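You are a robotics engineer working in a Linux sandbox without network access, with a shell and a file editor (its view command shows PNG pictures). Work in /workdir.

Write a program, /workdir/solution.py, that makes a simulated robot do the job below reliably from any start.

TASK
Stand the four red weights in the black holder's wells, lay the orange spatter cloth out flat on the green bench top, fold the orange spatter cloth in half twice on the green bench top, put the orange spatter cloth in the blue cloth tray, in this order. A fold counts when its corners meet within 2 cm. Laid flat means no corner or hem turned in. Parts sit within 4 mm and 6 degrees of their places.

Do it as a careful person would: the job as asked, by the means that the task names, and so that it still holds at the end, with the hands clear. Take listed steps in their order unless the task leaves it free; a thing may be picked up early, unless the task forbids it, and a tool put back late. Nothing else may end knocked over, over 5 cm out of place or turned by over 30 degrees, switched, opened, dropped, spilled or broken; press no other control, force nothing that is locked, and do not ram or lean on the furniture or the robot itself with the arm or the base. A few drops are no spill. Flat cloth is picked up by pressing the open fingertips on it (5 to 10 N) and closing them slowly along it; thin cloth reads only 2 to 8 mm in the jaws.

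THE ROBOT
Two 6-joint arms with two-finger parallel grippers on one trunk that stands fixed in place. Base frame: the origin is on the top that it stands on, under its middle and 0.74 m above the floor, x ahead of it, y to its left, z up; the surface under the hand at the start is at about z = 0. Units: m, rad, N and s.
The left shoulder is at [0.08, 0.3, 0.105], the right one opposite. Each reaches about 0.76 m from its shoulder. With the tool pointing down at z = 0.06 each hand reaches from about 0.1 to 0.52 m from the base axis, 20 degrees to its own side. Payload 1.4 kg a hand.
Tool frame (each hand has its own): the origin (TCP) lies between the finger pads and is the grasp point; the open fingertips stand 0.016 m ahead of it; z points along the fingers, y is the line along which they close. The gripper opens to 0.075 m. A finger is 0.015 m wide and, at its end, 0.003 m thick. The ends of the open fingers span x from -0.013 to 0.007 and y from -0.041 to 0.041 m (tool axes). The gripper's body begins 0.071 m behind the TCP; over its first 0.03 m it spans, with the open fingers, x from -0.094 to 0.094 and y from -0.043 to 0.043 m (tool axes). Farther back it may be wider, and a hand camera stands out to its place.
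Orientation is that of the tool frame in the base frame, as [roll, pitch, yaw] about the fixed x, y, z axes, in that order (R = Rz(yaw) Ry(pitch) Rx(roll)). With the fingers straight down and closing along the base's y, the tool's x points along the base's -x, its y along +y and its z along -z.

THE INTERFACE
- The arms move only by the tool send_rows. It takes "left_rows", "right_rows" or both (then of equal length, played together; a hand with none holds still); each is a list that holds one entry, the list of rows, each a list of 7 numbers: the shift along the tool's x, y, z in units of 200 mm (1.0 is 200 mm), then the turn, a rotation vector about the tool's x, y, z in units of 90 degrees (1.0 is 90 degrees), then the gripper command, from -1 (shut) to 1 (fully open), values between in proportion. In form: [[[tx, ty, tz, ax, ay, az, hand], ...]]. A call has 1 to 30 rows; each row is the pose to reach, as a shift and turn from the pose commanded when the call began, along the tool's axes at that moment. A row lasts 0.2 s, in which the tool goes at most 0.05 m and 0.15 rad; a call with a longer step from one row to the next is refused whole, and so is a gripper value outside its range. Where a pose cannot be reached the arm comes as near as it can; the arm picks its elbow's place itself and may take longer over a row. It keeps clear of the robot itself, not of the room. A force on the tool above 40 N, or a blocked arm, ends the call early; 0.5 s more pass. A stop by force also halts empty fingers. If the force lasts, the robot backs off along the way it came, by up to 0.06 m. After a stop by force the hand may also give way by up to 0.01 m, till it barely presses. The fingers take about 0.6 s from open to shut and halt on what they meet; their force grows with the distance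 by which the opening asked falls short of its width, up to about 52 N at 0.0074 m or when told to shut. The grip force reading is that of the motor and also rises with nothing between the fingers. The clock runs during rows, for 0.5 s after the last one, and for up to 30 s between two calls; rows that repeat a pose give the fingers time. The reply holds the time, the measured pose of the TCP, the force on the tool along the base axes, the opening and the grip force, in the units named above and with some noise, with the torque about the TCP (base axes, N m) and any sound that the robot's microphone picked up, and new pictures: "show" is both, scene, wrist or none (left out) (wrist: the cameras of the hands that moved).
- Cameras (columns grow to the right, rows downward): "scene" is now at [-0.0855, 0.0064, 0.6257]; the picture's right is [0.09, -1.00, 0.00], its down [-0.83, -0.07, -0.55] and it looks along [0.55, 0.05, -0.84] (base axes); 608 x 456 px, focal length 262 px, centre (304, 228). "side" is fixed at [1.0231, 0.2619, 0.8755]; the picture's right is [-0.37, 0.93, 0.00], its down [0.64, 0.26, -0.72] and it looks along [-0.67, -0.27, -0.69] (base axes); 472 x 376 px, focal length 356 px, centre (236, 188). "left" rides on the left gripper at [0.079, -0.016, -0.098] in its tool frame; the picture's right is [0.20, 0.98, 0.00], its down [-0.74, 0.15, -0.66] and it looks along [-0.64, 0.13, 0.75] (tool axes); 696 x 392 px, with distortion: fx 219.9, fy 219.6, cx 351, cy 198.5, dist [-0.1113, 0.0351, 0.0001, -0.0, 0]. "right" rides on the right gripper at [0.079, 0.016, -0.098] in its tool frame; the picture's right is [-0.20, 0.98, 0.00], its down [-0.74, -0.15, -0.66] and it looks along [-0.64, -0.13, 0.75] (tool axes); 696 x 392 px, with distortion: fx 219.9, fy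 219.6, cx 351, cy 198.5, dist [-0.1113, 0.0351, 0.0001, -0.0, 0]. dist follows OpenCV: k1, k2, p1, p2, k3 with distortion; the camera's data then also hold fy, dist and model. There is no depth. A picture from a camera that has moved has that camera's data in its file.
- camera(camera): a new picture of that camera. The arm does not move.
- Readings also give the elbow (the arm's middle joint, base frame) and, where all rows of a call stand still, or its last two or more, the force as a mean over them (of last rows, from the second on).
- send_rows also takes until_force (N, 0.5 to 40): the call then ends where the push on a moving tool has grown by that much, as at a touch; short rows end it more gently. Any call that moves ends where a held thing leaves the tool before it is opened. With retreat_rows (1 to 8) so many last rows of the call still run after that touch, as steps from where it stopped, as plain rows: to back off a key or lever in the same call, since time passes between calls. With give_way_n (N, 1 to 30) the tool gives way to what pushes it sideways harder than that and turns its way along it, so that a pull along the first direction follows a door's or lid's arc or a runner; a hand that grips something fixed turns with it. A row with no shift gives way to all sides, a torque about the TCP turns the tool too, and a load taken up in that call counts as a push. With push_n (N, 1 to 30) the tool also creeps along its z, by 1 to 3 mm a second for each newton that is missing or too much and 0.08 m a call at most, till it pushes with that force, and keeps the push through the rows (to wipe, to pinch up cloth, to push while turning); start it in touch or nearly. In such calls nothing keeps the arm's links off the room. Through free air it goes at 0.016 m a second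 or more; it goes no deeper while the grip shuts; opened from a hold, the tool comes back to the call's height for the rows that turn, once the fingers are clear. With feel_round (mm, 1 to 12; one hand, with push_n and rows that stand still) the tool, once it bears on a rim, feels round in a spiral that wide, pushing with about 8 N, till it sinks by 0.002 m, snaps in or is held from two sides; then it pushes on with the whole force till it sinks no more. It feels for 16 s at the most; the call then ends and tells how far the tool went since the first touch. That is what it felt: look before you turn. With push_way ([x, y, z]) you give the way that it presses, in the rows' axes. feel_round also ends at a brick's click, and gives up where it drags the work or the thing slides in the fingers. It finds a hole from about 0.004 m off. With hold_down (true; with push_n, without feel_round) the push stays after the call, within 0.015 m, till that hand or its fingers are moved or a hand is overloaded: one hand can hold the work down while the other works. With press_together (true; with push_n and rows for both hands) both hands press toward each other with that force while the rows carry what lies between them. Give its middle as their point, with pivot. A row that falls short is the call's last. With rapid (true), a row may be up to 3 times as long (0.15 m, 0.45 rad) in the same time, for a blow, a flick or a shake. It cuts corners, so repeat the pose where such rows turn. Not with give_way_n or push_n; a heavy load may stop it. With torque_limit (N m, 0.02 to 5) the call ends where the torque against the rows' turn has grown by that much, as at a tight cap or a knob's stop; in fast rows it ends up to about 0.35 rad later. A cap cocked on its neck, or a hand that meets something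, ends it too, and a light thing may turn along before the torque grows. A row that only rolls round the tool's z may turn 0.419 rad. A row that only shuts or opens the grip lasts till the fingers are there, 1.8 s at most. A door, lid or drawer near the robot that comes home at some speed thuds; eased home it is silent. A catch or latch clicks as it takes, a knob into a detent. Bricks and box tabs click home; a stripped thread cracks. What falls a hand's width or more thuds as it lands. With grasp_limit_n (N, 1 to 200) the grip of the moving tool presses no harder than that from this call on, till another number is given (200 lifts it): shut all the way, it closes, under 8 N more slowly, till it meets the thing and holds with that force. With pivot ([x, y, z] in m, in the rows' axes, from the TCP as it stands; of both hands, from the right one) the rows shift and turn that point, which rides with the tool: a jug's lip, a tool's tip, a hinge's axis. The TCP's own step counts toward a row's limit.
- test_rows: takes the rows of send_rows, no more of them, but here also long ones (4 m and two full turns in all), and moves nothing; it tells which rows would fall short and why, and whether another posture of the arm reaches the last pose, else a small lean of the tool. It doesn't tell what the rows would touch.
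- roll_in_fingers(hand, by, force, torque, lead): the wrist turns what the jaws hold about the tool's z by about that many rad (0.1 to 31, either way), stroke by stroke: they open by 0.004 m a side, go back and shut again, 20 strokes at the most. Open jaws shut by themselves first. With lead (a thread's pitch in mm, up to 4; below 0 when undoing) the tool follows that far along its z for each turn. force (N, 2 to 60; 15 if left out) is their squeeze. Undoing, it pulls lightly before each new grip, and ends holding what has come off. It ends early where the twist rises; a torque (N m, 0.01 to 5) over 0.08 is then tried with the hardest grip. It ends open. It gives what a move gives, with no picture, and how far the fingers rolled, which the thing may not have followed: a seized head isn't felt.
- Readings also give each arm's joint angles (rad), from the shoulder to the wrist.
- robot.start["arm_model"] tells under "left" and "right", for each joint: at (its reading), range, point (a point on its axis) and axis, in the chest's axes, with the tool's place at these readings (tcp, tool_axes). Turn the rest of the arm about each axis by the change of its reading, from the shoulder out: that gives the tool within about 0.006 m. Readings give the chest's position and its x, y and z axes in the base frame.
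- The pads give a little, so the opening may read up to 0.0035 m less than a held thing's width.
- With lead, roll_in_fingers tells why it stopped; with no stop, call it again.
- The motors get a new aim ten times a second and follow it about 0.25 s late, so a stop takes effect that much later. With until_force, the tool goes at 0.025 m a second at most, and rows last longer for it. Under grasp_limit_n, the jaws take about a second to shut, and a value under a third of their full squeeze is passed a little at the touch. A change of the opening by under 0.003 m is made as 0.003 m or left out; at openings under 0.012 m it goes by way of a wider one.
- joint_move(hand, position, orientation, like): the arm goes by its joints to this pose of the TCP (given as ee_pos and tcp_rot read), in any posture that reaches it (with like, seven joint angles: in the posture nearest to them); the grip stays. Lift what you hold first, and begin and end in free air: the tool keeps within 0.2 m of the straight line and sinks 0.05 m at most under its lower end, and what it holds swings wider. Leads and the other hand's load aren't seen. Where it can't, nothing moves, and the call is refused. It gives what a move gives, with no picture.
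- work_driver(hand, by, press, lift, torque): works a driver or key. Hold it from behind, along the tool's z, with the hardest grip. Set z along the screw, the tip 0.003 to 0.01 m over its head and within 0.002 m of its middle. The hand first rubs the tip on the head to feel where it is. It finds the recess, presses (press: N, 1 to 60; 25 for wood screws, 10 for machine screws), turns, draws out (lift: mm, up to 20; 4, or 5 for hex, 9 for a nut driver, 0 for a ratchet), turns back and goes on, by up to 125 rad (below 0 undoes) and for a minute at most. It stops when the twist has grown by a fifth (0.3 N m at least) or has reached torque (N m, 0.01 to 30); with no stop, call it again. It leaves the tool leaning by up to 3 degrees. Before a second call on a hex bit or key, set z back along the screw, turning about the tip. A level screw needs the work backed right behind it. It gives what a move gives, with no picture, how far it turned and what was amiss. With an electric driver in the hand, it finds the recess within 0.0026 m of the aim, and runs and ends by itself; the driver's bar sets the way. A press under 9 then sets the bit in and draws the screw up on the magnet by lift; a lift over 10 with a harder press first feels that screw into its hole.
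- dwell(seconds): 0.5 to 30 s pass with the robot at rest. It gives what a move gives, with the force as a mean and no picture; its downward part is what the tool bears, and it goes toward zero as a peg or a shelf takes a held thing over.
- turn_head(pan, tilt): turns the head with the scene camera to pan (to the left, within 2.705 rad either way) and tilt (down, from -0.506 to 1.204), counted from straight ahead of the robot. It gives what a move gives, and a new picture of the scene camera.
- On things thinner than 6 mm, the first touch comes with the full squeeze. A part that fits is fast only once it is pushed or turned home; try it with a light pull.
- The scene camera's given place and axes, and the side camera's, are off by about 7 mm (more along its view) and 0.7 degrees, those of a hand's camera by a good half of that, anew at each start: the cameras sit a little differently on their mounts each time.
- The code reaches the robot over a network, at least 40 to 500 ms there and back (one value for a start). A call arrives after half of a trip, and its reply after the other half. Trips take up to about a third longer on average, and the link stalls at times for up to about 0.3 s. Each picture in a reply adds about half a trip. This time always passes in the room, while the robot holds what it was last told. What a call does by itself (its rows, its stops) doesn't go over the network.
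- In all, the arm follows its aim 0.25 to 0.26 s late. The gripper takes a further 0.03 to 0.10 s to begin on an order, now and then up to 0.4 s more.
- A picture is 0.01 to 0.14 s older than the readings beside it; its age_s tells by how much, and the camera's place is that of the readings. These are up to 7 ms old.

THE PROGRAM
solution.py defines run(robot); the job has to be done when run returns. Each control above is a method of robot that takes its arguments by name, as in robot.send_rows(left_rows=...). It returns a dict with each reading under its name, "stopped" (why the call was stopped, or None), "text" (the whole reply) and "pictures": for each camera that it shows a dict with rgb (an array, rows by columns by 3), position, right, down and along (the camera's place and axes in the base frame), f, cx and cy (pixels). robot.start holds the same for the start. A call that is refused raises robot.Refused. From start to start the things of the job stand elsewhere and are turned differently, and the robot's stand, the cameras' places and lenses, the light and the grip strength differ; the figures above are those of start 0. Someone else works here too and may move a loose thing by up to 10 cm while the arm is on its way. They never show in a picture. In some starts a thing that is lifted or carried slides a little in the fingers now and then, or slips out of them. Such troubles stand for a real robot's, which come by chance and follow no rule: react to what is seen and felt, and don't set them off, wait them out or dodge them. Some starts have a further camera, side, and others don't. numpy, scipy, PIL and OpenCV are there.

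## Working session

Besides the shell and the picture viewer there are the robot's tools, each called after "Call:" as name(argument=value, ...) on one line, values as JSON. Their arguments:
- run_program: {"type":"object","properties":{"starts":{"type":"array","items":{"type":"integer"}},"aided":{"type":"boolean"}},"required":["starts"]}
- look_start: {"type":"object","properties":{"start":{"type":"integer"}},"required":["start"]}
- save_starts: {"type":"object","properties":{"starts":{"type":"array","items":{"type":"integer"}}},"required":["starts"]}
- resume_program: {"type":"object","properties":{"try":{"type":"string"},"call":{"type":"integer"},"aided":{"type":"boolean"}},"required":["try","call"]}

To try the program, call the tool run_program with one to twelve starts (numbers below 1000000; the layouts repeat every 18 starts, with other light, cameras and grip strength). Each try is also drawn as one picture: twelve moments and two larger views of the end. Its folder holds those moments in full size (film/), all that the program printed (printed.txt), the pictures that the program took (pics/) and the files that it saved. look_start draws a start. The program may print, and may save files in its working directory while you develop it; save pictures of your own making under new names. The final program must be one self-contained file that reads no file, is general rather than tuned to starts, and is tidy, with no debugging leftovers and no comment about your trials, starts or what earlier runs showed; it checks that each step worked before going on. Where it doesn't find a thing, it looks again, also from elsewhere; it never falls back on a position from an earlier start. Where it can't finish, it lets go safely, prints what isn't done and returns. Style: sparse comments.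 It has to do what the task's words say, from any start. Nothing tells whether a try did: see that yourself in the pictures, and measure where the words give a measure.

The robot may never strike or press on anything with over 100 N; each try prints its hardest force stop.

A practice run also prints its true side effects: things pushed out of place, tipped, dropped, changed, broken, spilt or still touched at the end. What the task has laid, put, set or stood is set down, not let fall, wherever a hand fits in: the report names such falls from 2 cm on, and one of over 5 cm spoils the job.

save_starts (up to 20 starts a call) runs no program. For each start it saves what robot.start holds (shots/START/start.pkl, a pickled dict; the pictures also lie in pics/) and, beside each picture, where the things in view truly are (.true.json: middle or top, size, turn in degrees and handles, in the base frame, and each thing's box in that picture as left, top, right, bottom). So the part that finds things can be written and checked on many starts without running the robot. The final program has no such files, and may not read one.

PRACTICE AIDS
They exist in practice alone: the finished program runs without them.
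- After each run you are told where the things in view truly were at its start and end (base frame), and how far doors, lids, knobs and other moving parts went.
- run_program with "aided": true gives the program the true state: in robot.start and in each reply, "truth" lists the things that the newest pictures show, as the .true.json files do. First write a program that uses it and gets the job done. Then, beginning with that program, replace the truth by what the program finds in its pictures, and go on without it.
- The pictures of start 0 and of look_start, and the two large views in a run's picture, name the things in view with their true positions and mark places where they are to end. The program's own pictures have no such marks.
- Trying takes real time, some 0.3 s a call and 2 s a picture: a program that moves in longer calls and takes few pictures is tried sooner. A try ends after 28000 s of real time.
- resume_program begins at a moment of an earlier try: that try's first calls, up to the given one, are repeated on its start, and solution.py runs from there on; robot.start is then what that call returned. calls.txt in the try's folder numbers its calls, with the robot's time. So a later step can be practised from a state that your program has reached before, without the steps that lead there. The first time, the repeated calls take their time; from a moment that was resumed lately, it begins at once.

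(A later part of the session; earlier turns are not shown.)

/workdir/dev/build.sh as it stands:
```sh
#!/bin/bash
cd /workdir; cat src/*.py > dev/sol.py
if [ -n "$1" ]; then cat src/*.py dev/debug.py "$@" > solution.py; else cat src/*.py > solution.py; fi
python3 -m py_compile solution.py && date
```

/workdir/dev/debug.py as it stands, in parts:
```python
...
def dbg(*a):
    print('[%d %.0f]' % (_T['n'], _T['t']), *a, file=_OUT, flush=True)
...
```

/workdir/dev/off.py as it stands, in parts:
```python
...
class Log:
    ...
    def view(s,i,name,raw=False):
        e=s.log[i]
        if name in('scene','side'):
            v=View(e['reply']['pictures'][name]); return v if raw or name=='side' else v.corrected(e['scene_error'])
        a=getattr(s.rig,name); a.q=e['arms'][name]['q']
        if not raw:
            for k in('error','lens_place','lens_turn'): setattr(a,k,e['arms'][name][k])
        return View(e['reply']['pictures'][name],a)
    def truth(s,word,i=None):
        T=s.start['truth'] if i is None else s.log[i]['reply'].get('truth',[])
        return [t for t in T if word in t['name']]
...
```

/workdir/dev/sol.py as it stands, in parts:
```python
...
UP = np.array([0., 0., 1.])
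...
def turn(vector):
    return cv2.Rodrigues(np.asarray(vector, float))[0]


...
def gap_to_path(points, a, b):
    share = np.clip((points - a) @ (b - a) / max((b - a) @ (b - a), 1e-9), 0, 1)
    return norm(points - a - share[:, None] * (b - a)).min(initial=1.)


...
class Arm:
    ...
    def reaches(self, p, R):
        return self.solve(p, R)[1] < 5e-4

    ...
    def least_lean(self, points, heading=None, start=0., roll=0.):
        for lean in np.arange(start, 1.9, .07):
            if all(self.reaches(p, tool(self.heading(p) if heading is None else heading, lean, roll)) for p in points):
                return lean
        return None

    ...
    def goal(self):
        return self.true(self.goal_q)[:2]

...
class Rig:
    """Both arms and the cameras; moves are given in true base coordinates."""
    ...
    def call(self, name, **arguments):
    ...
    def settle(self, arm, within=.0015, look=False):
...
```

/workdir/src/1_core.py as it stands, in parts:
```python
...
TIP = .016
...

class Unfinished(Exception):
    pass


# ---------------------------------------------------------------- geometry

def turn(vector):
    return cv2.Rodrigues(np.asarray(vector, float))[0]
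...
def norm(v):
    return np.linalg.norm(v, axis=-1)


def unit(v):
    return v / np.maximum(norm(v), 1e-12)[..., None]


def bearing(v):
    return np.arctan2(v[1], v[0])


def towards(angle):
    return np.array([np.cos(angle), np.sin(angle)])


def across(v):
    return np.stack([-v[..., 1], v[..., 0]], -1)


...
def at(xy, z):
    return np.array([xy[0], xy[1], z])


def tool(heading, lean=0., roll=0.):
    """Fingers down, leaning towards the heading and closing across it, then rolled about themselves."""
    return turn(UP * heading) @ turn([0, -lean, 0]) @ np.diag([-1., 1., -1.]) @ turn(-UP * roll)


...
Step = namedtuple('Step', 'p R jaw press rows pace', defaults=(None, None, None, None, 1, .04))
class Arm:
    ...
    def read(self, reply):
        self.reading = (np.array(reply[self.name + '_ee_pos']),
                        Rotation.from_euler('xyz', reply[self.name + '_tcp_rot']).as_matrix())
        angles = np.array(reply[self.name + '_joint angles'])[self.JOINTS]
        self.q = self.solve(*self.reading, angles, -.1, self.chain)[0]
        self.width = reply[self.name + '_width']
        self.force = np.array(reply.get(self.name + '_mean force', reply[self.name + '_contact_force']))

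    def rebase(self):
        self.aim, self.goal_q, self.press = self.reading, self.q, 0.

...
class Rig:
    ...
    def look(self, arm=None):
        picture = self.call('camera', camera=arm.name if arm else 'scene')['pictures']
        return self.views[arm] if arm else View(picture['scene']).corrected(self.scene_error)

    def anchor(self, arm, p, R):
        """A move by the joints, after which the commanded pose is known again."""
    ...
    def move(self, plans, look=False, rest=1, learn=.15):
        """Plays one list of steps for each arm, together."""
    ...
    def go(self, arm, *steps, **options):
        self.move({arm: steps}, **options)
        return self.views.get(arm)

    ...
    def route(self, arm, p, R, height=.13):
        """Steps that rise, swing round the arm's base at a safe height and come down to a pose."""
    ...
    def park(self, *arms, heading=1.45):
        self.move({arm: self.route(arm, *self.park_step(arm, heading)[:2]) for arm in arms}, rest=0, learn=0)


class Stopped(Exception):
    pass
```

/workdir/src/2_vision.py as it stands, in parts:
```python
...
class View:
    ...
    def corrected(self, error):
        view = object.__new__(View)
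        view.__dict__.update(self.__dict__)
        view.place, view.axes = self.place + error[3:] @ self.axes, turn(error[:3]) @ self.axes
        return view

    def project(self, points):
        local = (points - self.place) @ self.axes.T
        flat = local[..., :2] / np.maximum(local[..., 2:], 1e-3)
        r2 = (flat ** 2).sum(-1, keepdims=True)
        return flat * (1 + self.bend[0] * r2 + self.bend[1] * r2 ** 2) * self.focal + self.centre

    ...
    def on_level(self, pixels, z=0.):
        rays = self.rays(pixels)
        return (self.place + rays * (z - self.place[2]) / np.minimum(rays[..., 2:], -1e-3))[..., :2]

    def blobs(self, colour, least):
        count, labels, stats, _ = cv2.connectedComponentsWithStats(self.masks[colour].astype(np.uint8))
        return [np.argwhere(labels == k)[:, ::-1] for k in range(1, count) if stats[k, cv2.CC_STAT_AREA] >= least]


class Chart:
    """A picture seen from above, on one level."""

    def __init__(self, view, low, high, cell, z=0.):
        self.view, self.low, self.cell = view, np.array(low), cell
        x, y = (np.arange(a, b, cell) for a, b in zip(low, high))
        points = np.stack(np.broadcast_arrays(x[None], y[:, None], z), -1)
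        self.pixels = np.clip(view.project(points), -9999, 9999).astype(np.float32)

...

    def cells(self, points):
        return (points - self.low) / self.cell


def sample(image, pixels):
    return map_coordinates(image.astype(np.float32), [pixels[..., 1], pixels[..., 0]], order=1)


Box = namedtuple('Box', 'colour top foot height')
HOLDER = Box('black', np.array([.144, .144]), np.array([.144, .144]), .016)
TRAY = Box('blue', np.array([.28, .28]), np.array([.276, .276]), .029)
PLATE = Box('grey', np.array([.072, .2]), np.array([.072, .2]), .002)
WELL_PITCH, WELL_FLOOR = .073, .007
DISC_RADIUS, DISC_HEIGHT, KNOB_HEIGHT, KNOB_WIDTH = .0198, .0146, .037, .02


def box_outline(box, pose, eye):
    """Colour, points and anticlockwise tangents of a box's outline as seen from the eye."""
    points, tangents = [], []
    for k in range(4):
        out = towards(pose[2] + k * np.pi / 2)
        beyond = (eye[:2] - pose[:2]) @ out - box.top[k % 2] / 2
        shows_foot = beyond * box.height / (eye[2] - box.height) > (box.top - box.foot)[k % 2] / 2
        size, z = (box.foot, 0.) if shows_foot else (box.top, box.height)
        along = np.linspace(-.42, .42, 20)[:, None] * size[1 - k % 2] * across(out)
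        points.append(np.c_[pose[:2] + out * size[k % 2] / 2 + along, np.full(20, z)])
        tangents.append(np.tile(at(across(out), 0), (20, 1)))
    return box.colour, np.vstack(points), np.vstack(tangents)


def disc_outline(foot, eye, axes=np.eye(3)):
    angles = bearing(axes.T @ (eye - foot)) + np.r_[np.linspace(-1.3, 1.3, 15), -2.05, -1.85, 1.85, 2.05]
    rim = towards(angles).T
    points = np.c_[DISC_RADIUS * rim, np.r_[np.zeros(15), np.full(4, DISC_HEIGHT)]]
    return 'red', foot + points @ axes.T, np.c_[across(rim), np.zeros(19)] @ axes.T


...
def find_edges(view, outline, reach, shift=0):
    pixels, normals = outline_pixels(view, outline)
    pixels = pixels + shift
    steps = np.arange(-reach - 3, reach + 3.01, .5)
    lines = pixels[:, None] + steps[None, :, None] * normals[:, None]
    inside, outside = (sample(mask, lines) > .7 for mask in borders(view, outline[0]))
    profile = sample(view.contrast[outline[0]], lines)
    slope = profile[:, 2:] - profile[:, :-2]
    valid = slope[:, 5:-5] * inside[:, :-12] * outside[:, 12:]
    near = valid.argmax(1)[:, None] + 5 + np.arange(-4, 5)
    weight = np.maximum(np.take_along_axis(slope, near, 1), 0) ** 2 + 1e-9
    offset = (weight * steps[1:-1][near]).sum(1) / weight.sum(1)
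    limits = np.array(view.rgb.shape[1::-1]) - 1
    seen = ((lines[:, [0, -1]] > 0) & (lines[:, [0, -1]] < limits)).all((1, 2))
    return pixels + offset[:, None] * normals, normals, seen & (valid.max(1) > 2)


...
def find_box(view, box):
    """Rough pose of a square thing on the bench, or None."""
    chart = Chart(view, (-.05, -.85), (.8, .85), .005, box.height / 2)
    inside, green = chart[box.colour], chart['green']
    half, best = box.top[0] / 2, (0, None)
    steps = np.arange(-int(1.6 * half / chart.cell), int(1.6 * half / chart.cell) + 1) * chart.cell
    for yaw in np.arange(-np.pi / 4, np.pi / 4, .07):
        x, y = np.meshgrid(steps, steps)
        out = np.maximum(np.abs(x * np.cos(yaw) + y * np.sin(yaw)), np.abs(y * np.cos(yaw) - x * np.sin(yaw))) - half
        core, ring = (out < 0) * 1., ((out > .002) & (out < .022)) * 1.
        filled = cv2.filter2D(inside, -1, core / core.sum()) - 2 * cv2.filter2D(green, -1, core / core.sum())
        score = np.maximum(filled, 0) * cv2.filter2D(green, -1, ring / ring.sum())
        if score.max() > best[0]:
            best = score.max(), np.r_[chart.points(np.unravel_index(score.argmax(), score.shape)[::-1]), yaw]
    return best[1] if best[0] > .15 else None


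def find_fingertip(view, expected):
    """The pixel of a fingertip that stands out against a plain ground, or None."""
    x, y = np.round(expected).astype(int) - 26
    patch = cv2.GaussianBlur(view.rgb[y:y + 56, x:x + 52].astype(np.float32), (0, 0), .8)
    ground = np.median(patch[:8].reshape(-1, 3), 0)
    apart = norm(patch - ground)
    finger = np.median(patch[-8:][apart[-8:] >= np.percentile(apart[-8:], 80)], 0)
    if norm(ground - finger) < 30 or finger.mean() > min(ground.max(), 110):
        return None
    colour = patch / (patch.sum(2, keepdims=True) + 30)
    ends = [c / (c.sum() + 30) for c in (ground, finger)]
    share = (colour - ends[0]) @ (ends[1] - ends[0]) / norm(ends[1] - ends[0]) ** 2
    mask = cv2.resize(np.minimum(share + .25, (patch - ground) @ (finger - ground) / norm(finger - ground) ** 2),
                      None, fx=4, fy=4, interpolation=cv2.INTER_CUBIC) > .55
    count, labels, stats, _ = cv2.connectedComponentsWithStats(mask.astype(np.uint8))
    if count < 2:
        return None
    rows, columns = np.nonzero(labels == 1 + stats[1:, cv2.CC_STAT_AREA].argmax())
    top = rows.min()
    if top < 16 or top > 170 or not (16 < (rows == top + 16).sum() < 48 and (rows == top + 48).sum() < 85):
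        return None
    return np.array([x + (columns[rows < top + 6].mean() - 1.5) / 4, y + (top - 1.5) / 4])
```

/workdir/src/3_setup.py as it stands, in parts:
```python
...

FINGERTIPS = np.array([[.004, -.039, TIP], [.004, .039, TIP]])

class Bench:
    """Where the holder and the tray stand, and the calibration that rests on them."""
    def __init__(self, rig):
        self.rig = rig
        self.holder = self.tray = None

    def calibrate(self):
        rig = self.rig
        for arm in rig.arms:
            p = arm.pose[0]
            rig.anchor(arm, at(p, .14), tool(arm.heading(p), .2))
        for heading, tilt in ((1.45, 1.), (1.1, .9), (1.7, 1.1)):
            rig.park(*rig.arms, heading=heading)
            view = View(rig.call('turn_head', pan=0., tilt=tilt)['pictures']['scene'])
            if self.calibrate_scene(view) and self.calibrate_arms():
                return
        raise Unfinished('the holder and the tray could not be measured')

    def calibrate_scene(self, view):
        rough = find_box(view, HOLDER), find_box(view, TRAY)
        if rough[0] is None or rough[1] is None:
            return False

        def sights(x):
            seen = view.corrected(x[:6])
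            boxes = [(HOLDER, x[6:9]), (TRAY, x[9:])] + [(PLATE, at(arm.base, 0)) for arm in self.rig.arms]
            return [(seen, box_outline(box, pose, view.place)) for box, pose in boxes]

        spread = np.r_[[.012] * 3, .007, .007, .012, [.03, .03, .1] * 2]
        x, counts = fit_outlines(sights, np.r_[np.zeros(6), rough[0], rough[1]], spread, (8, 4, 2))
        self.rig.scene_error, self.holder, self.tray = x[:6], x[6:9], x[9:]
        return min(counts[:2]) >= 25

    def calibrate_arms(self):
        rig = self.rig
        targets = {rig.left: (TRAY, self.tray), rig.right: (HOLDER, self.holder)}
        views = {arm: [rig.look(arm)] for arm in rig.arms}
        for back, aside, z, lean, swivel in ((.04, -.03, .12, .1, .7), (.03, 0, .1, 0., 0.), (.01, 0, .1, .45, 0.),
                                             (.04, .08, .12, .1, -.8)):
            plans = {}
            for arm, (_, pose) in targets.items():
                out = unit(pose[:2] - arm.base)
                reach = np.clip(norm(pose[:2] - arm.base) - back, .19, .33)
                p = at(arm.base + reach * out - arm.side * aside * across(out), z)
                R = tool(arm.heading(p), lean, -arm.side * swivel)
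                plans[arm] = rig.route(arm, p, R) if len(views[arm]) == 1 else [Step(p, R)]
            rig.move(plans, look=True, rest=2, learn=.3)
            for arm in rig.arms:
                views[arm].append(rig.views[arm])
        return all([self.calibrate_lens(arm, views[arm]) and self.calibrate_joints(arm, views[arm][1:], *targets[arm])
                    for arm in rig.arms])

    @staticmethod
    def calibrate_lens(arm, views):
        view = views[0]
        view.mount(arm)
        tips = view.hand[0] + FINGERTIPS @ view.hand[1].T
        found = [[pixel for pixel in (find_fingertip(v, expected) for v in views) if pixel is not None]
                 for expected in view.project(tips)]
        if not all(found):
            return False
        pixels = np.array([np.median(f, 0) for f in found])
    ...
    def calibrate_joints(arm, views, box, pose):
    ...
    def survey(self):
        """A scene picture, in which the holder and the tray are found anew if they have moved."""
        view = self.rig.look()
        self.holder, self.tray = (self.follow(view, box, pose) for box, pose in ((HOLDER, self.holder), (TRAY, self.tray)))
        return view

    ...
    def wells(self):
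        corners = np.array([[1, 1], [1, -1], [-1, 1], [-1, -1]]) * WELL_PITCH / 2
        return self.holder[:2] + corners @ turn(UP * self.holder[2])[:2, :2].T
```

```bash
cd /workdir && python3 - <<'E'
import re
p='src/2_vision.py'; s=open(p).read()
s=s.replace("""HOLDER = Box('black', np.array([.144, .144]), np.array([.144, .144]), .016)
TRAY = Box('blue', np.array([.28, .28]), np.array([.276, .276]), .029)
PLATE = Box('grey', np.array([.072, .2]), np.array([.072, .2]), .002)
WELL_PITCH, WELL_FLOOR = .073, .007
DISC_RADIUS, DISC_HEIGHT, KNOB_HEIGHT, KNOB_WIDTH = .0198, .0146, .037, .02""",
"""HOLDER = Box('black', np.array([.1435, .1435]), np.array([.1435, .1435]), .015)
TRAY = Box('blue', np.array([.281, .281]), np.array([.274, .274]), .026)
PLATE = Box('grey', np.array([.07, .198]), np.array([.07, .198]), .002)
WELL_PITCH, WELL_FLOOR = .073, .007
DISC_RADIUS, DISC_HEIGHT, KNOB_HEIGHT, KNOB_WIDTH = .02, .0146, .037, .02""")
s=s.replace("""    offset = (weight * steps[1:-1][near]).sum(1) / weight.sum(1)
""","""    offset = (weight * steps[1:-1][near]).sum(1) / weight.sum(1) + .5 * (outline[0] == 'red')
""")
s=s.replace("""def disc_outline(foot, eye, axes=np.eye(3)):
    angles = bearing(axes.T @ (eye - foot)) + np.r_[np.linspace(-1.3, 1.3, 15), -2.05, -1.85, 1.85, 2.05]
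    rim = towards(angles).T
    points = np.c_[DISC_RADIUS * rim, np.r_[np.zeros(15), np.full(4, DISC_HEIGHT)]]
    return 'red', foot + points @ axes.T, np.c_[across(rim), np.zeros(19)] @ axes.T
""","""def disc_outline(foot, eye, sunk=False):
    low, high = np.linspace(-1.3, 1.3, 0 if sunk else 15), np.linspace(1.75, 2.35, 6 if sunk else 3)
    rim = towards(bearing(eye - foot) + np.r_[low, high, -high]).T
    points = np.c_[DISC_RADIUS * rim, np.r_[0 * low, np.full(2 * len(high), DISC_HEIGHT)]]
    return 'red', foot + points, np.c_[across(rim), np.zeros(len(rim))]
""")
s=s.replace("""def box_outline(box, pose, eye):""","""def box_outline(box, pose, eye, level=0.):""")
s=s.replace("np.full(20, z)])","np.full(20, z + level)])")
s=s.replace("""    def cells(self, points):
        return (points - self.low) / self.cell
""","""    def cells(self, points):
        return (points - self.low) / self.cell

    def room(self, free, points):
        \"\"\"How far the points lie inside a mask.\"\"\"
        mask = np.pad(free[1:-1, 1:-1].astype(np.uint8), 1)
        return self.cell * sample(cv2.distanceTransform(mask, cv2.DIST_L2, 5), self.cells(points))
""")
s=s.replace("""    def __init__(self, view, low, high, cell, z=0.):""","""    def __init__(self, view, z=0., cell=.005, low=(-.1, -.85), high=(.8, .85)):""")
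s=s.replace("Chart(view, (-.05, -.85), (.8, .85), .005, box.height / 2)","Chart(view, box.height / 2)")
i=s.index('def find_fingertip')
s=s[:i]+'''def find_fingertip(view, expected):
    """The pixel of a fingertip in front of the bench, or None."""
    x, y = np.round(expected).astype(int) - 26
    patch = cv2.GaussianBlur(view.rgb[y:y + 56, x:x + 52].astype(np.float32), (0, 0), .8)
    green = (patch[..., 1] - patch[..., 0]) / (patch[..., 1] + patch[..., 0] + 10)
    ground, finger = np.percentile(green, 60), np.percentile(green[-10:], 8)
    if ground - finger < .07:
        return None
    contrast = cv2.resize(patch[..., 1] - patch[..., 0], None, fx=4, fy=4, interpolation=cv2.INTER_CUBIC)
    mask = contrast < (np.percentile(contrast, 60) + np.percentile(contrast[-40:], 8)) / 2
    _, labels, stats, _ = cv2.connectedComponentsWithStats(mask.astype(np.uint8))
    rows, columns = np.nonzero(labels == 1 + stats[1:, cv2.CC_STAT_AREA].argmax())
    top = rows.min()
    if top < 12 or top > 175 or not (14 < (rows == top + 16).sum() < 56 and (rows == top + 48).sum() < 95):
        return None
    return np.array([x + (columns[rows < top + 6].mean() - 1.5) / 4, y + (top - 1.5) / 4])
'''
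open(p,'w').write(s)

p='src/3_setup.py'; s=open(p).read()
s=s.replace("FINGERTIPS = np.array([[.004, -.039, TIP], [.004, .039, TIP]])","FINGERTIPS = np.array([[.0065, -.0395, TIP], [.0065, .0395, TIP]])")
s=s.replace("if self.calibrate_scene(view) and self.calibrate_arms():","if self.calibrate_scene(view) and self.calibrate_lenses() and self.calibrate_arms():")
s=s.replace("(PLATE, at(arm.base, 0))","(PLATE, at(arm.base - .001, 0))")
s=s.replace("""        self.rig.scene_error, self.holder, self.tray = x[:6], x[6:9], x[9:]
""","""        self.rig.scene_error, self.holder, self.tray = x[:6], x[6:9], x[9:]
        self.view = view.corrected(x[:6])
        self.holder_arm, self.tray_arm = sorted(self.rig.arms, key=lambda arm: norm(arm.base - self.holder[:2]))
""")
s=s.replace("self.holder = self.tray = None","self.view = self.holder = self.tray = self.holder_arm = self.tray_arm = None")
a=s.index("    def calibrate_arms"); b=s.index("    @staticmethod\n    def calibrate_joints")
s=s[:a]+'''    def bare_spots(self, arm):
        """Points near the arm's base, those with most bare bench round them first."""
        chart = Chart(self.view)
        spots = np.array([arm.base + reach * towards(-arm.side * heading)
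                          for reach in (.22, .26, .3, .34) for heading in np.arange(-1.3, .9, .1)])
        return spots[np.argsort(-chart.room(chart['green'] > .5, spots))]

    def calibrate_lenses(self):
        rig = self.rig
        waiting = {arm: self.bare_spots(arm) for arm in rig.arms}
        for k in (0, 3, 8):
            plans = {}
            for arm, spots in waiting.items():
                heading = arm.heading(spots[k])
                plans[arm] = rig.route(arm, at(spots[k] - .03 * towards(heading), .07), tool(heading))
            rig.move(plans, look=True)
            waiting = {arm: spots for arm, spots in waiting.items() if not self.calibrate_lens(arm, rig.views[arm])}
            if not waiting:
                return True
        return False

    @staticmethod
    def calibrate_lens(arm, view):
        tips = view.hand[0] + FINGERTIPS @ view.hand[1].T
        pixels = [find_fingertip(view, expected) for expected in view.project(tips)]
        if pixels[0] is None or pixels[1] is None:
            return False
        fit = least_squares(lambda x: np.r_[(view.project(tips - x) - pixels).ravel(), 80 * x], np.zeros(3))
        if np.abs(fit.fun).max() > 2.5:
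            return False
        arm.lens_place = arm.lens_place + view.hand[1].T @ fit.x
        return True

    def calibrate_arms(self):
        rig = self.rig
        targets = {self.tray_arm: (TRAY, self.tray), self.holder_arm: (HOLDER, self.holder)}
        views = {arm: [] for arm in rig.arms}
        for back, aside, z, lean, swivel in ((.04, -.03, .12, .1, .7), (.03, 0, .1, 0., 0.), (.01, 0, .1, .45, 0.),
                                             (.04, .08, .12, .1, -.8)):
            plans = {}
            for arm, (_, pose) in targets.items():
                out = unit(pose[:2] - arm.base)
                reach = np.clip(norm(pose[:2] - arm.base) - back, .19, .33)
                p = at(arm.base + reach * out - arm.side * aside * across(out), z)
                R = tool(arm.heading(p), lean, -arm.side * swivel)
                plans[arm] = [Step(p, R)] if views[arm] else rig.route(arm, p, R)
            rig.move(plans, look=True, rest=2, learn=.3)
            for arm in rig.arms:
                views[arm].append(rig.views[arm])
        return all([self.calibrate_joints(arm, views[arm], *targets[arm]) for arm in rig.arms])

'''+s[b:]
s=s.replace("        view = self.rig.look()\n        self.holder,","        view = self.view = self.rig.look()\n        self.holder,")
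open(p,'w').write(s)

p='src/1_core.py'; s=open(p).read()
s=s.replace("""

class Stopped(Exception):
    pass
""","")
s=s.replace("""class Unfinished(Exception):
    pass
""","""class Unfinished(Exception):
    pass


class Stopped(Exception):
    pass
""")
s=s.rstrip('\n')+'''

    def recover(self, *arms):
        """Lets go, rises and takes a known pose, after a call that changed the commanded one."""
        for arm in arms:
            for _ in range(3):
                arm.rebase()
                p, R = arm.goal
                try:
                    self.go(arm, Step(jaw=max(arm.jaw, .045), rows=4), Step(at(p, max(p[2], .1))), learn=0)
                    break
                except Stopped:
                    pass
            self.anchor(arm, *arm.goal)
'''
open(p,'w').write(s)
E
cat > src/4_weights.py <<'E'


# ---------------------------------------------------------------- weights

CARRY_HEIGHT = .03


class Weights:
    def __init__(self, rig, bench):
        self.rig, self.bench, self.arm = rig, bench, bench.holder_arm
        self.doubtful = set()

    def stand_all(self):
        rig, heading = self.rig, 1.45
        for _ in range(16):
            rig.park(*rig.arms, heading=heading)
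            filled, loose = self.sort(self.bench.survey())
            if len(filled) == 4 and not self.doubtful:
                return
            try:
                if self.doubtful & set(filled):
                    self.reseat(min(self.doubtful & set(filled)), filled, loose)
                elif loose and len(filled) < 4:
                    self.stand_one(filled, loose)
                else:
                    heading = 2.9 - heading if heading != 1.45 else 1.1
                self.doubtful &= set(range(4)) - (set(range(4)) - set(filled) - self.fresh)
            except Stopped:
                rig.recover(self.arm)
        raise Unfinished('not all weights stand in the wells')
E
echo
```

```text
(no output)
```

```bash
cd /workdir && cat > src/4_weights.py <<'E'


# ---------------------------------------------------------------- weights

CARRY_HEIGHT = .03


class Weights:
    """Stands the weights in the wells, one at a time, guided by the hand's camera."""

    def __init__(self, rig, bench):
        self.rig, self.bench, self.arm = rig, bench, bench.holder_arm
        self.seated = set()
        self.foot = self.lean = None

    def stand_all(self):
        rig = self.rig
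        for _ in range(18):
            rig.park(*rig.arms)
            found = self.find(self.bench.survey(), 20)
            wells = self.bench.wells
            self.seated = {k for k in self.seated if any(norm(xy - wells[k]) < .02 for xy in found)}
            if len(self.seated) == 4:
                return
            try:
                loose = self.loose(found) or self.search()
                if loose:
                    self.fetch(min(loose, key=lambda xy: norm(xy - self.bench.holder[:2])), found)
            except Stopped:
                rig.recover(self.arm)
        raise Unfinished('not all weights stand in the wells')

    def find(self, view, least):
        found = []
        for blob in view.blobs('red', least):
            high, low = (np.median(view.on_level(blob, z), 0) for z in (.02, .01))
            if norm(low - self.bench.holder[:2]) < .6:
                found.append(high if self.on_holder(high) else low)
        return found

    def on_holder(self, xy):
        holder = self.bench.holder
        return np.abs((xy - holder[:2]) @ turn(UP * holder[2])[:2, :2]).max() < HOLDER.top[0] / 2 + .008

    def loose(self, found):
        return [xy for xy in found if all(norm(xy - self.bench.wells[k]) > .02 for k in self.seated)]

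    def search(self):
        arm = self.arm
        for heading in (-.5, 0., .5, 1.):
            heading *= -arm.side
            step = at(arm.base + .36 * towards(heading), .15), tool(heading, .3)
            loose = self.loose(self.find(self.rig.go(arm, *self.rig.route(arm, *step), look=True), 60))
            if loose:
                return loose
        return []

    def hand_at(self, xy, z, back=0.):
        R = tool(self.arm.heading(xy), self.lean)
        return at(xy, z) - back * R[:, 2], R

    def holding_at(self, xy, z):
        R = tool(self.arm.heading(xy), self.lean)
        return at(xy, z) - R @ self.foot, R

    def fetch(self, xy, found):
        rig, arm = self.rig, self.arm
        for attempt in range(4):
            self.lean = arm.least_lean([at(xy + .01 * unit(xy - arm.base), z) for z in (.03, .09)], start=.07)
            if self.lean is None:
                raise Unfinished('a weight is out of reach')
            steps = rig.route(arm, *self.hand_at(xy, KNOB_HEIGHT, .055))
            view = rig.go(arm, *steps[-1 if attempt else 0:], Step(jaw=.052), look=True)
            near = self.loose(self.find(view, 120))
            if not near:
                return
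            xy, aimed = min(near, key=lambda other: norm(other - xy)), xy
            if norm(xy - aimed) < .015:
                break
        else:
            return
        wells = self.bench.wells
        if self.on_holder(xy):
            if not self.check(view, norm(wells - xy).argmin()):
                self.grip(at(xy, WELL_FLOOR + .004))
                self.set_aside()
            return
        xy = fit_outlines(lambda x: [(view, disc_outline(at(x, 0), view.place))], xy, .006, (5, 3), search=10)[0]
        others = [other for other in found if norm(other - xy) > .025] + [w for w in near if norm(w - xy) > .025]
        rest = np.mean(self.loose(others) + [xy], 0)
        k = max(set(range(4)) - self.seated, key=lambda k: norm(wells[k] - rest))
        self.grip(at(xy, 0))
        self.carry(wells[k], others)
        self.seat(k)

    def grip(self, foot):
        rig, arm = self.rig, self.arm
        z = foot[2] + KNOB_HEIGHT
        rig.go(arm, Step(*self.hand_at(foot[:2], z, .03)), Step(*self.hand_at(foot[:2], z), pace=.012), rest=2)
        rig.settle(arm, .002)
        rig.go(arm, Step(jaw=.02, rows=3), Step(jaw=0., rows=3), learn=0)
        p, R = arm.pose
        self.foot = R.T @ (foot - p) * [1, 0, 1]
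        if not KNOB_WIDTH - .005 < arm.width < KNOB_WIDTH + .004:
            raise Stopped('no knob in the fingers')

    def carry(self, goal, others):
        """Goes round the other things, low over the bench, and over them only if there is no way round."""
        arm, view = self.arm, self.bench.view
        start = arm.pose[0][:2]
        cloth = np.argwhere(view.masks['orange'][::3, ::3])[:, ::-1] * 3.
        things = np.vstack([view.on_level(cloth, .02), np.reshape(others, (-1, 2))])
        things = things[norm(things - start) < .5]
        wanted = min(.044, norm(things - start).min(initial=1.) - .002)
        grid = np.mgrid[-.2:.21:.02, -.2:.21:.02].reshape(2, -1).T + (start + goal) / 2
        paths = [[goal]] + [[via, goal] for via in grid[np.argsort(norm(grid - start) + norm(grid - goal))]]
        for path in paths:
            if all(gap_to_path(things, a, b) > wanted and gap_to_path(arm.base[None], a, b) > .18
                   and arm.reaches(*self.holding_at(b, CARRY_HEIGHT)) for a, b in zip([start] + path, path)):
                z = CARRY_HEIGHT
                break
        else:
            path, z = [goal], .062
        self.rig.go(arm, Step(arm.goal[0] + UP * (z - (arm.goal[0] + arm.goal[1] @ self.foot)[2]), pace=.015),
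                    *(Step(*self.holding_at(xy, z), pace=.025) for xy in path))
        if arm.width < KNOB_WIDTH / 2:
            raise Stopped('the weight slipped out')

    def set_aside(self):
        rig, arm = self.rig, self.arm
        here = arm.pose[0][:2]
        spot = min(self.bench.bare_spots(arm)[:12], key=lambda xy: norm(xy - here))
        self.carry(spot, self.bench.wells[list(self.seated)])
        rig.go(arm, Step(*self.holding_at(spot, 0.), press=7., pace=.008), rest=3)
        self.release()

    def release(self):
        p, R = self.arm.goal
        return self.rig.go(self.arm, Step(press=0., rows=2), Step(jaw=.045, rows=4), Step(p + .015 * UP, pace=.01),
                           Step(p + .015 * UP - .03 * R[:, 2]), look=True, learn=0)

    def holder_in(self, view):
        """The wells' floors as this picture shows them."""
        guess = np.r_[self.bench.holder, 0.]
        x, count = fit_outlines(lambda x: [(view, box_outline(HOLDER, x[:3], view.place, x[3]))], guess,
                                np.array([.004, .004, .015, .002]), (8, 4, 2))
        x = x if count[0] >= 12 else guess
        return np.c_[wells_of(x), np.full(4, x[3] + WELL_FLOOR)]

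    def offset(self, view, k, on_rim=False):
        """From the held weight's foot to the floor of its well."""
        well = self.holder_in(view)[k]
        p, R = view.hand
        guess, spread = p + R @ self.foot, np.array([.002, .002, .001])
        if on_rim:
            guess[2], spread[2] = well[2] + HOLDER.height - WELL_FLOOR, .0002
        foot, count = fit_outlines(lambda x: [(view, disc_outline(x, view.place))], guess, spread, (5, 3, 2), search=16)
        if count[0] >= 10:
            self.foot = R.T @ (foot - p)
        return well - (p + R @ self.foot)

    def seat(self, k):
        rig, arm = self.rig, self.arm
        rim = HOLDER.height - WELL_FLOOR
        view = rig.go(arm, Step(*self.holding_at(self.bench.wells[k], HOLDER.height + .008), pace=.01), rest=2, look=True)
        offset = self.offset(view, k)
        for attempt in range(3):
            for _ in range(3):
                if norm(offset[:2]) < .0008:
                    break
                shift = at(offset, offset[2] + rim + .004)
                aim = arm.pose[0] + shift
                rig.go(arm, Step(aim), rest=2)
                offset = self.offset(rig.settle(arm, .0007, look=True), k)
            floor = arm.pose[0] + offset
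            rig.go(arm, Step(floor, pace=.004), Step(press=4., rows=2), rest=2)
            if arm.pose[0][2] < floor[2] + rim / 2:
                break
            offset = self.offset(rig.look(arm), k, on_rim=True)
            if attempt < 2:
                view = rig.go(arm, Step(arm.pose[0] + .004 * UP, press=0.), rest=2, look=True)
                offset = self.offset(view, k)
        else:
            return self.feel_into_well()
        self.check(self.release(), k)

    def feel_into_well(self):
        arm = self.arm
        self.rig.call('send_rows', **{arm.name + '_rows': [[[0, 0, 0, 0, 0, 0, -1]] * 3]}, push_n=8, feel_round=6,
                      push_way=(arm.reading[1].T @ -UP).tolist())
        self.rig.recover(arm)

    def check(self, view, k):
        well = self.holder_in(view)[k]
        xy, count = fit_outlines(lambda x: [(view, disc_outline(at(x, well[2]), view.place, sunk=True))],
                                 well[:2], .004, (5, 3))
        if count[0] >= 6 and norm(xy - well[:2]) < .0035:
            self.seated.add(k)
        return k in self.seated
E
python3 - <<'E'
p='/workdir/src/3_setup.py'; s=open(p).read()
a=s.index("        corners = np.array([[1, 1]")
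s=s[:a]+"        return wells_of(self.holder)\n"
open(p,'w').write(s)
p='/workdir/src/2_vision.py'; s=open(p).read()
s=s.replace('''def box_outline(''','''def wells_of(holder):
    corners = np.array([[1, 1], [1, -1], [-1, 1], [-1, -1]]) * WELL_PITCH / 2
    return holder[:2] + corners @ turn(UP * holder[2])[:2, :2].T


def box_outline(''',1)
open(p,'w').write(s)
E
cat > dev/trace.py <<'E'
def trace(cls, *names):
    def fmt(x):
        if isinstance(x, View): return 'view'
        if isinstance(x, Arm): return x.name
        if isinstance(x, (list, tuple)): return '[' + ' '.join(fmt(y) for y in x[:6]) + ']'
        if isinstance(x, np.ndarray): return str(x) if x.size <= 12 else 'arr%s' % (x.shape,)
        if isinstance(x, float): return '%.4g' % x
        return str(x)[:60]
    for name in names:
        def make(f, name):
            def g(self, *a, **k):
                dbg('>', name, fmt(a), k or '')
                r = f(self, *a, **k)
                if r is not None: dbg('<', name, fmt(r))
                return r
            return g
        setattr(cls, name, make(getattr(cls, name), name))
_f = fit_outlines
def fit_outlines(*a, **k):
    x, c = _f(*a, **k); dbg('  fit', x, c); return x, c
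_rec = Rig.recover
def _recover(self, *a):
    import sys; dbg('RECOVER', sys.exc_info()[1]); return _rec(self, *a)
Rig.recover = _recover
E
cat > dev/e_w.py <<'E'
trace(Weights, 'fetch', 'grip', 'carry', 'seat', 'offset', 'check', 'release', 'set_aside', 'feel_into_well', 'search')
@guarded
def run(robot):
    rig = Rig(robot); b = Bench(rig)
    b.calibrate()
    for a in rig.arms: dbg(a.name, a.lens_place, np.degrees(a.error[:6]), a.error[6:])
    w = Weights(rig, b); w.stand_all()
    dbg([(t['centre'], t.get('tilt')) for t in truth('weight')], b.wells)
E
bash dev/build.sh dev/trace.py dev/e_w.py
```

```text
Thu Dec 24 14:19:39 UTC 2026
```

Call:
run_program(starts=[1,3,7,10], aided=true)

```text
start 1: the program ran to its end; ended at 327 s after 181 calls; force stops 0; side effects: none; picture: runs/007_start1/film.png
truly, at the start (base frame, m): red cloth weight middle [0.499, -0.192, 0.023], turned -36.0 degrees; red cloth weight middle [0.557, -0.262, 0.023], turned 120.0 degrees; red cloth weight middle [0.412, -0.509, 0.023], turned 145.0 degrees; red cloth weight middle [0.473, -0.312, 0.023], turned -109.0 degrees; orange spatter cloth middle [0.394, 0.073, 0.024], its own corners [[0.401, -0.055, 0.001], [0.475, 0.066, 0.004], [0.268, 0.187, 0.001], [0.388, -0.025, 0.05]], 17% lying open; green bench top top [0.235, 0.05, 0.0], turned 90.0 degrees; cloth tray top [0.263, 0.353, 0.004], turned 91.0 degrees; blue cloth tray middle [0.263, 0.353, 0.015], turned 91.0 degrees
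truly, at the end (base frame, m): red cloth weight middle [0.346, -0.274, 0.028], turned -44.0 degrees; red cloth weight middle [0.346, -0.348, 0.028], turned 102.0 degrees; red cloth weight middle [0.274, -0.346, 0.028], turned 163.0 degrees; red cloth weight middle [0.272, -0.273, 0.028], turned -99.0 degrees; orange spatter cloth middle [0.394, 0.073, 0.024], its own corners [[0.401, -0.055, 0.001], [0.475, 0.066, 0.004], [0.268, 0.187, 0.001], [0.388, -0.025, 0.05]], 17% lying open; green bench top top [0.235, 0.05, 0.0], turned 90.0 degrees; cloth tray top [0.263, 0.353, 0.004], turned 91.0 degrees; blue cloth tray middle [0.263, 0.353, 0.015], turned 91.0 degrees

start 3: the program ran to its end; ended at 424 s after 212 calls; force stops 0; side effects: none; picture: runs/007_start3/film.png
truly, at the start (base frame, m): red cloth weight middle [0.286, -0.239, 0.023], turned -122.0 degrees; red cloth weight middle [0.351, -0.572, 0.023], turned -141.0 degrees; red cloth weight middle [0.381, -0.317, 0.023], turned -116.0 degrees; red cloth weight middle [0.278, -0.536, 0.023], turned -156.0 degrees; orange spatter cloth middle [0.331, -0.029, 0.023], its own corners [[0.314, -0.159, 0.001], [0.412, -0.056, 0.002], [0.227, 0.111, 0.001], [0.318, -0.126, 0.032]], 19% lying open; green bench top top [0.185, 0.0, 0.0], turned 90.0 degrees; cloth tray top [0.323, 0.399, 0.004], turned 101.0 degrees; blue cloth tray middle [0.323, 0.399, 0.015], turned 101.0 degrees
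truly, at the end (base frame, m): red cloth weight middle [0.296, -0.324, 0.028], turned -143.0 degrees; red cloth weight middle [0.351, -0.572, 0.023], turned -141.0 degrees; red cloth weight middle [0.222, -0.324, 0.028], turned -119.0 degrees; red cloth weight middle [0.271, -0.52, 0.023], turned -168.0 degrees; orange spatter cloth middle [0.331, -0.029, 0.023], its own corners [[0.314, -0.159, 0.001], [0.412, -0.056, 0.002], [0.227, 0.111, 0.001], [0.318, -0.126, 0.032]], 19% lying open; green bench top top [0.185, 0.0, 0.0], turned 90.0 degrees; cloth tray top [0.323, 0.399, 0.004], turned 101.0 degrees; blue cloth tray middle [0.323, 0.399, 0.015], turned 101.0 degrees
Traceback (most recent call last):
  File "solution.py", line 902, in g
    f(robot)
    ~^^^^^^^
  File "solution.py", line 938, in run
    w = Weights(rig, b); w.stand_all()
                         ~~~~~~~~~~~^^
  File "solution.py", line 701, in stand_all
    raise Unfinished('not all weights stand in the wells')
<run_path>.Unfinished: not all weights stand in the wells

start 7: the program ran to its end; ended at 54 s after 17 calls; force stops 0; side effects: none; picture: runs/007_start7/film.png
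truly, at the start (base frame, m): red cloth weight middle [0.454, -0.185, 0.023], turned 54.0 degrees; red cloth weight middle [0.527, -0.259, 0.023], turned 67.0 degrees; red cloth weight middle [0.444, -0.403, 0.023], turned 132.0 degrees; red cloth weight middle [0.426, -0.304, 0.023], turned -68.0 degrees; orange spatter cloth middle [0.355, 0.066, 0.023], its own corners [[0.346, -0.069, 0.001], [0.438, 0.031, 0.001], [0.247, 0.183, 0.001], [0.323, -0.029, 0.036]], 18% lying open; green bench top top [0.235, 0.05, 0.0], turned 90.0 degrees; cloth tray top [0.32, 0.396, 0.004], turned 83.0 degrees; blue cloth tray middle [0.32, 0.396, 0.015], turned 83.0 degrees
truly, at the end (base frame, m): red cloth weight middle [0.454, -0.185, 0.023], turned 54.0 degrees; red cloth weight middle [0.527, -0.259, 0.023], turned 67.0 degrees; red cloth weight middle [0.444, -0.403, 0.023], turned 132.0 degrees; red cloth weight middle [0.426, -0.304, 0.023], turned -68.0 degrees; orange spatter cloth middle [0.355, 0.066, 0.023], its own corners [[0.346, -0.069, 0.001], [0.438, 0.031, 0.001], [0.247, 0.183, 0.001], [0.323, -0.029, 0.036]], 18% lying open; green bench top top [0.235, 0.05, 0.0], turned 90.0 degrees; cloth tray top [0.32, 0.396, 0.004], turned 83.0 degrees; blue cloth tray middle [0.32, 0.396, 0.015], turned 83.0 degrees
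Traceback (most recent call last):
  File "solution.py", line 902, in g
    f(robot)
    ~^^^^^^^
  File "solution.py", line 936, in run
    b.calibrate()
    ~~~~~~~~~~~^^
  File "solution.py", line 558, in calibrate
    raise Unfinished('the holder and the tray could not be measured')
<run_path>.Unfinished: the holder and the tray could not be measured

start 10: the program ran to its end; ended at 344 s after 188 calls; force stops 0; side effects: none; picture: runs/007_start10/film.png
truly, at the start (base frame, m): red cloth weight middle [0.502, -0.299, 0.023], turned 123.0 degrees; red cloth weight middle [0.449, -0.419, 0.023], turned -149.0 degrees; red cloth weight middle [0.462, -0.21, 0.023], turned -128.0 degrees; red cloth weight middle [0.575, -0.273, 0.023], turned -104.0 degrees; orange spatter cloth middle [0.287, 0.043, 0.025], its own corners [[0.295, -0.074, 0.001], [0.37, 0.043, 0.002], [0.18, 0.154, 0.001], [0.255, -0.074, 0.001]], 18% lying open; green bench top top [0.235, 0.05, 0.0], turned 90.0 degrees; cloth tray top [0.293, 0.488, 0.004], turned 77.0 degrees; blue cloth tray middle [0.293, 0.488, 0.015], turned 77.0 degrees
truly, at the end (base frame, m): red cloth weight middle [0.346, -0.347, 0.028], turned 112.0 degrees; red cloth weight middle [0.274, -0.346, 0.028], turned -169.0 degrees; red cloth weight middle [0.272, -0.272, 0.028], turned -124.0 degrees; red cloth weight middle [0.347, -0.273, 0.028], turned -109.0 degrees; orange spatter cloth middle [0.287, 0.043, 0.025], its own corners [[0.295, -0.074, 0.001], [0.37, 0.043, 0.002], [0.18, 0.154, 0.001], [0.255, -0.074, 0.001]], 18% lying open; green bench top top [0.235, 0.05, 0.0], turned 90.0 degrees; cloth tray top [0.293, 0.488, 0.004], turned 77.0 degrees; blue cloth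 tray middle [0.293, 0.488, 0.015], turned 77.0 degrees
```

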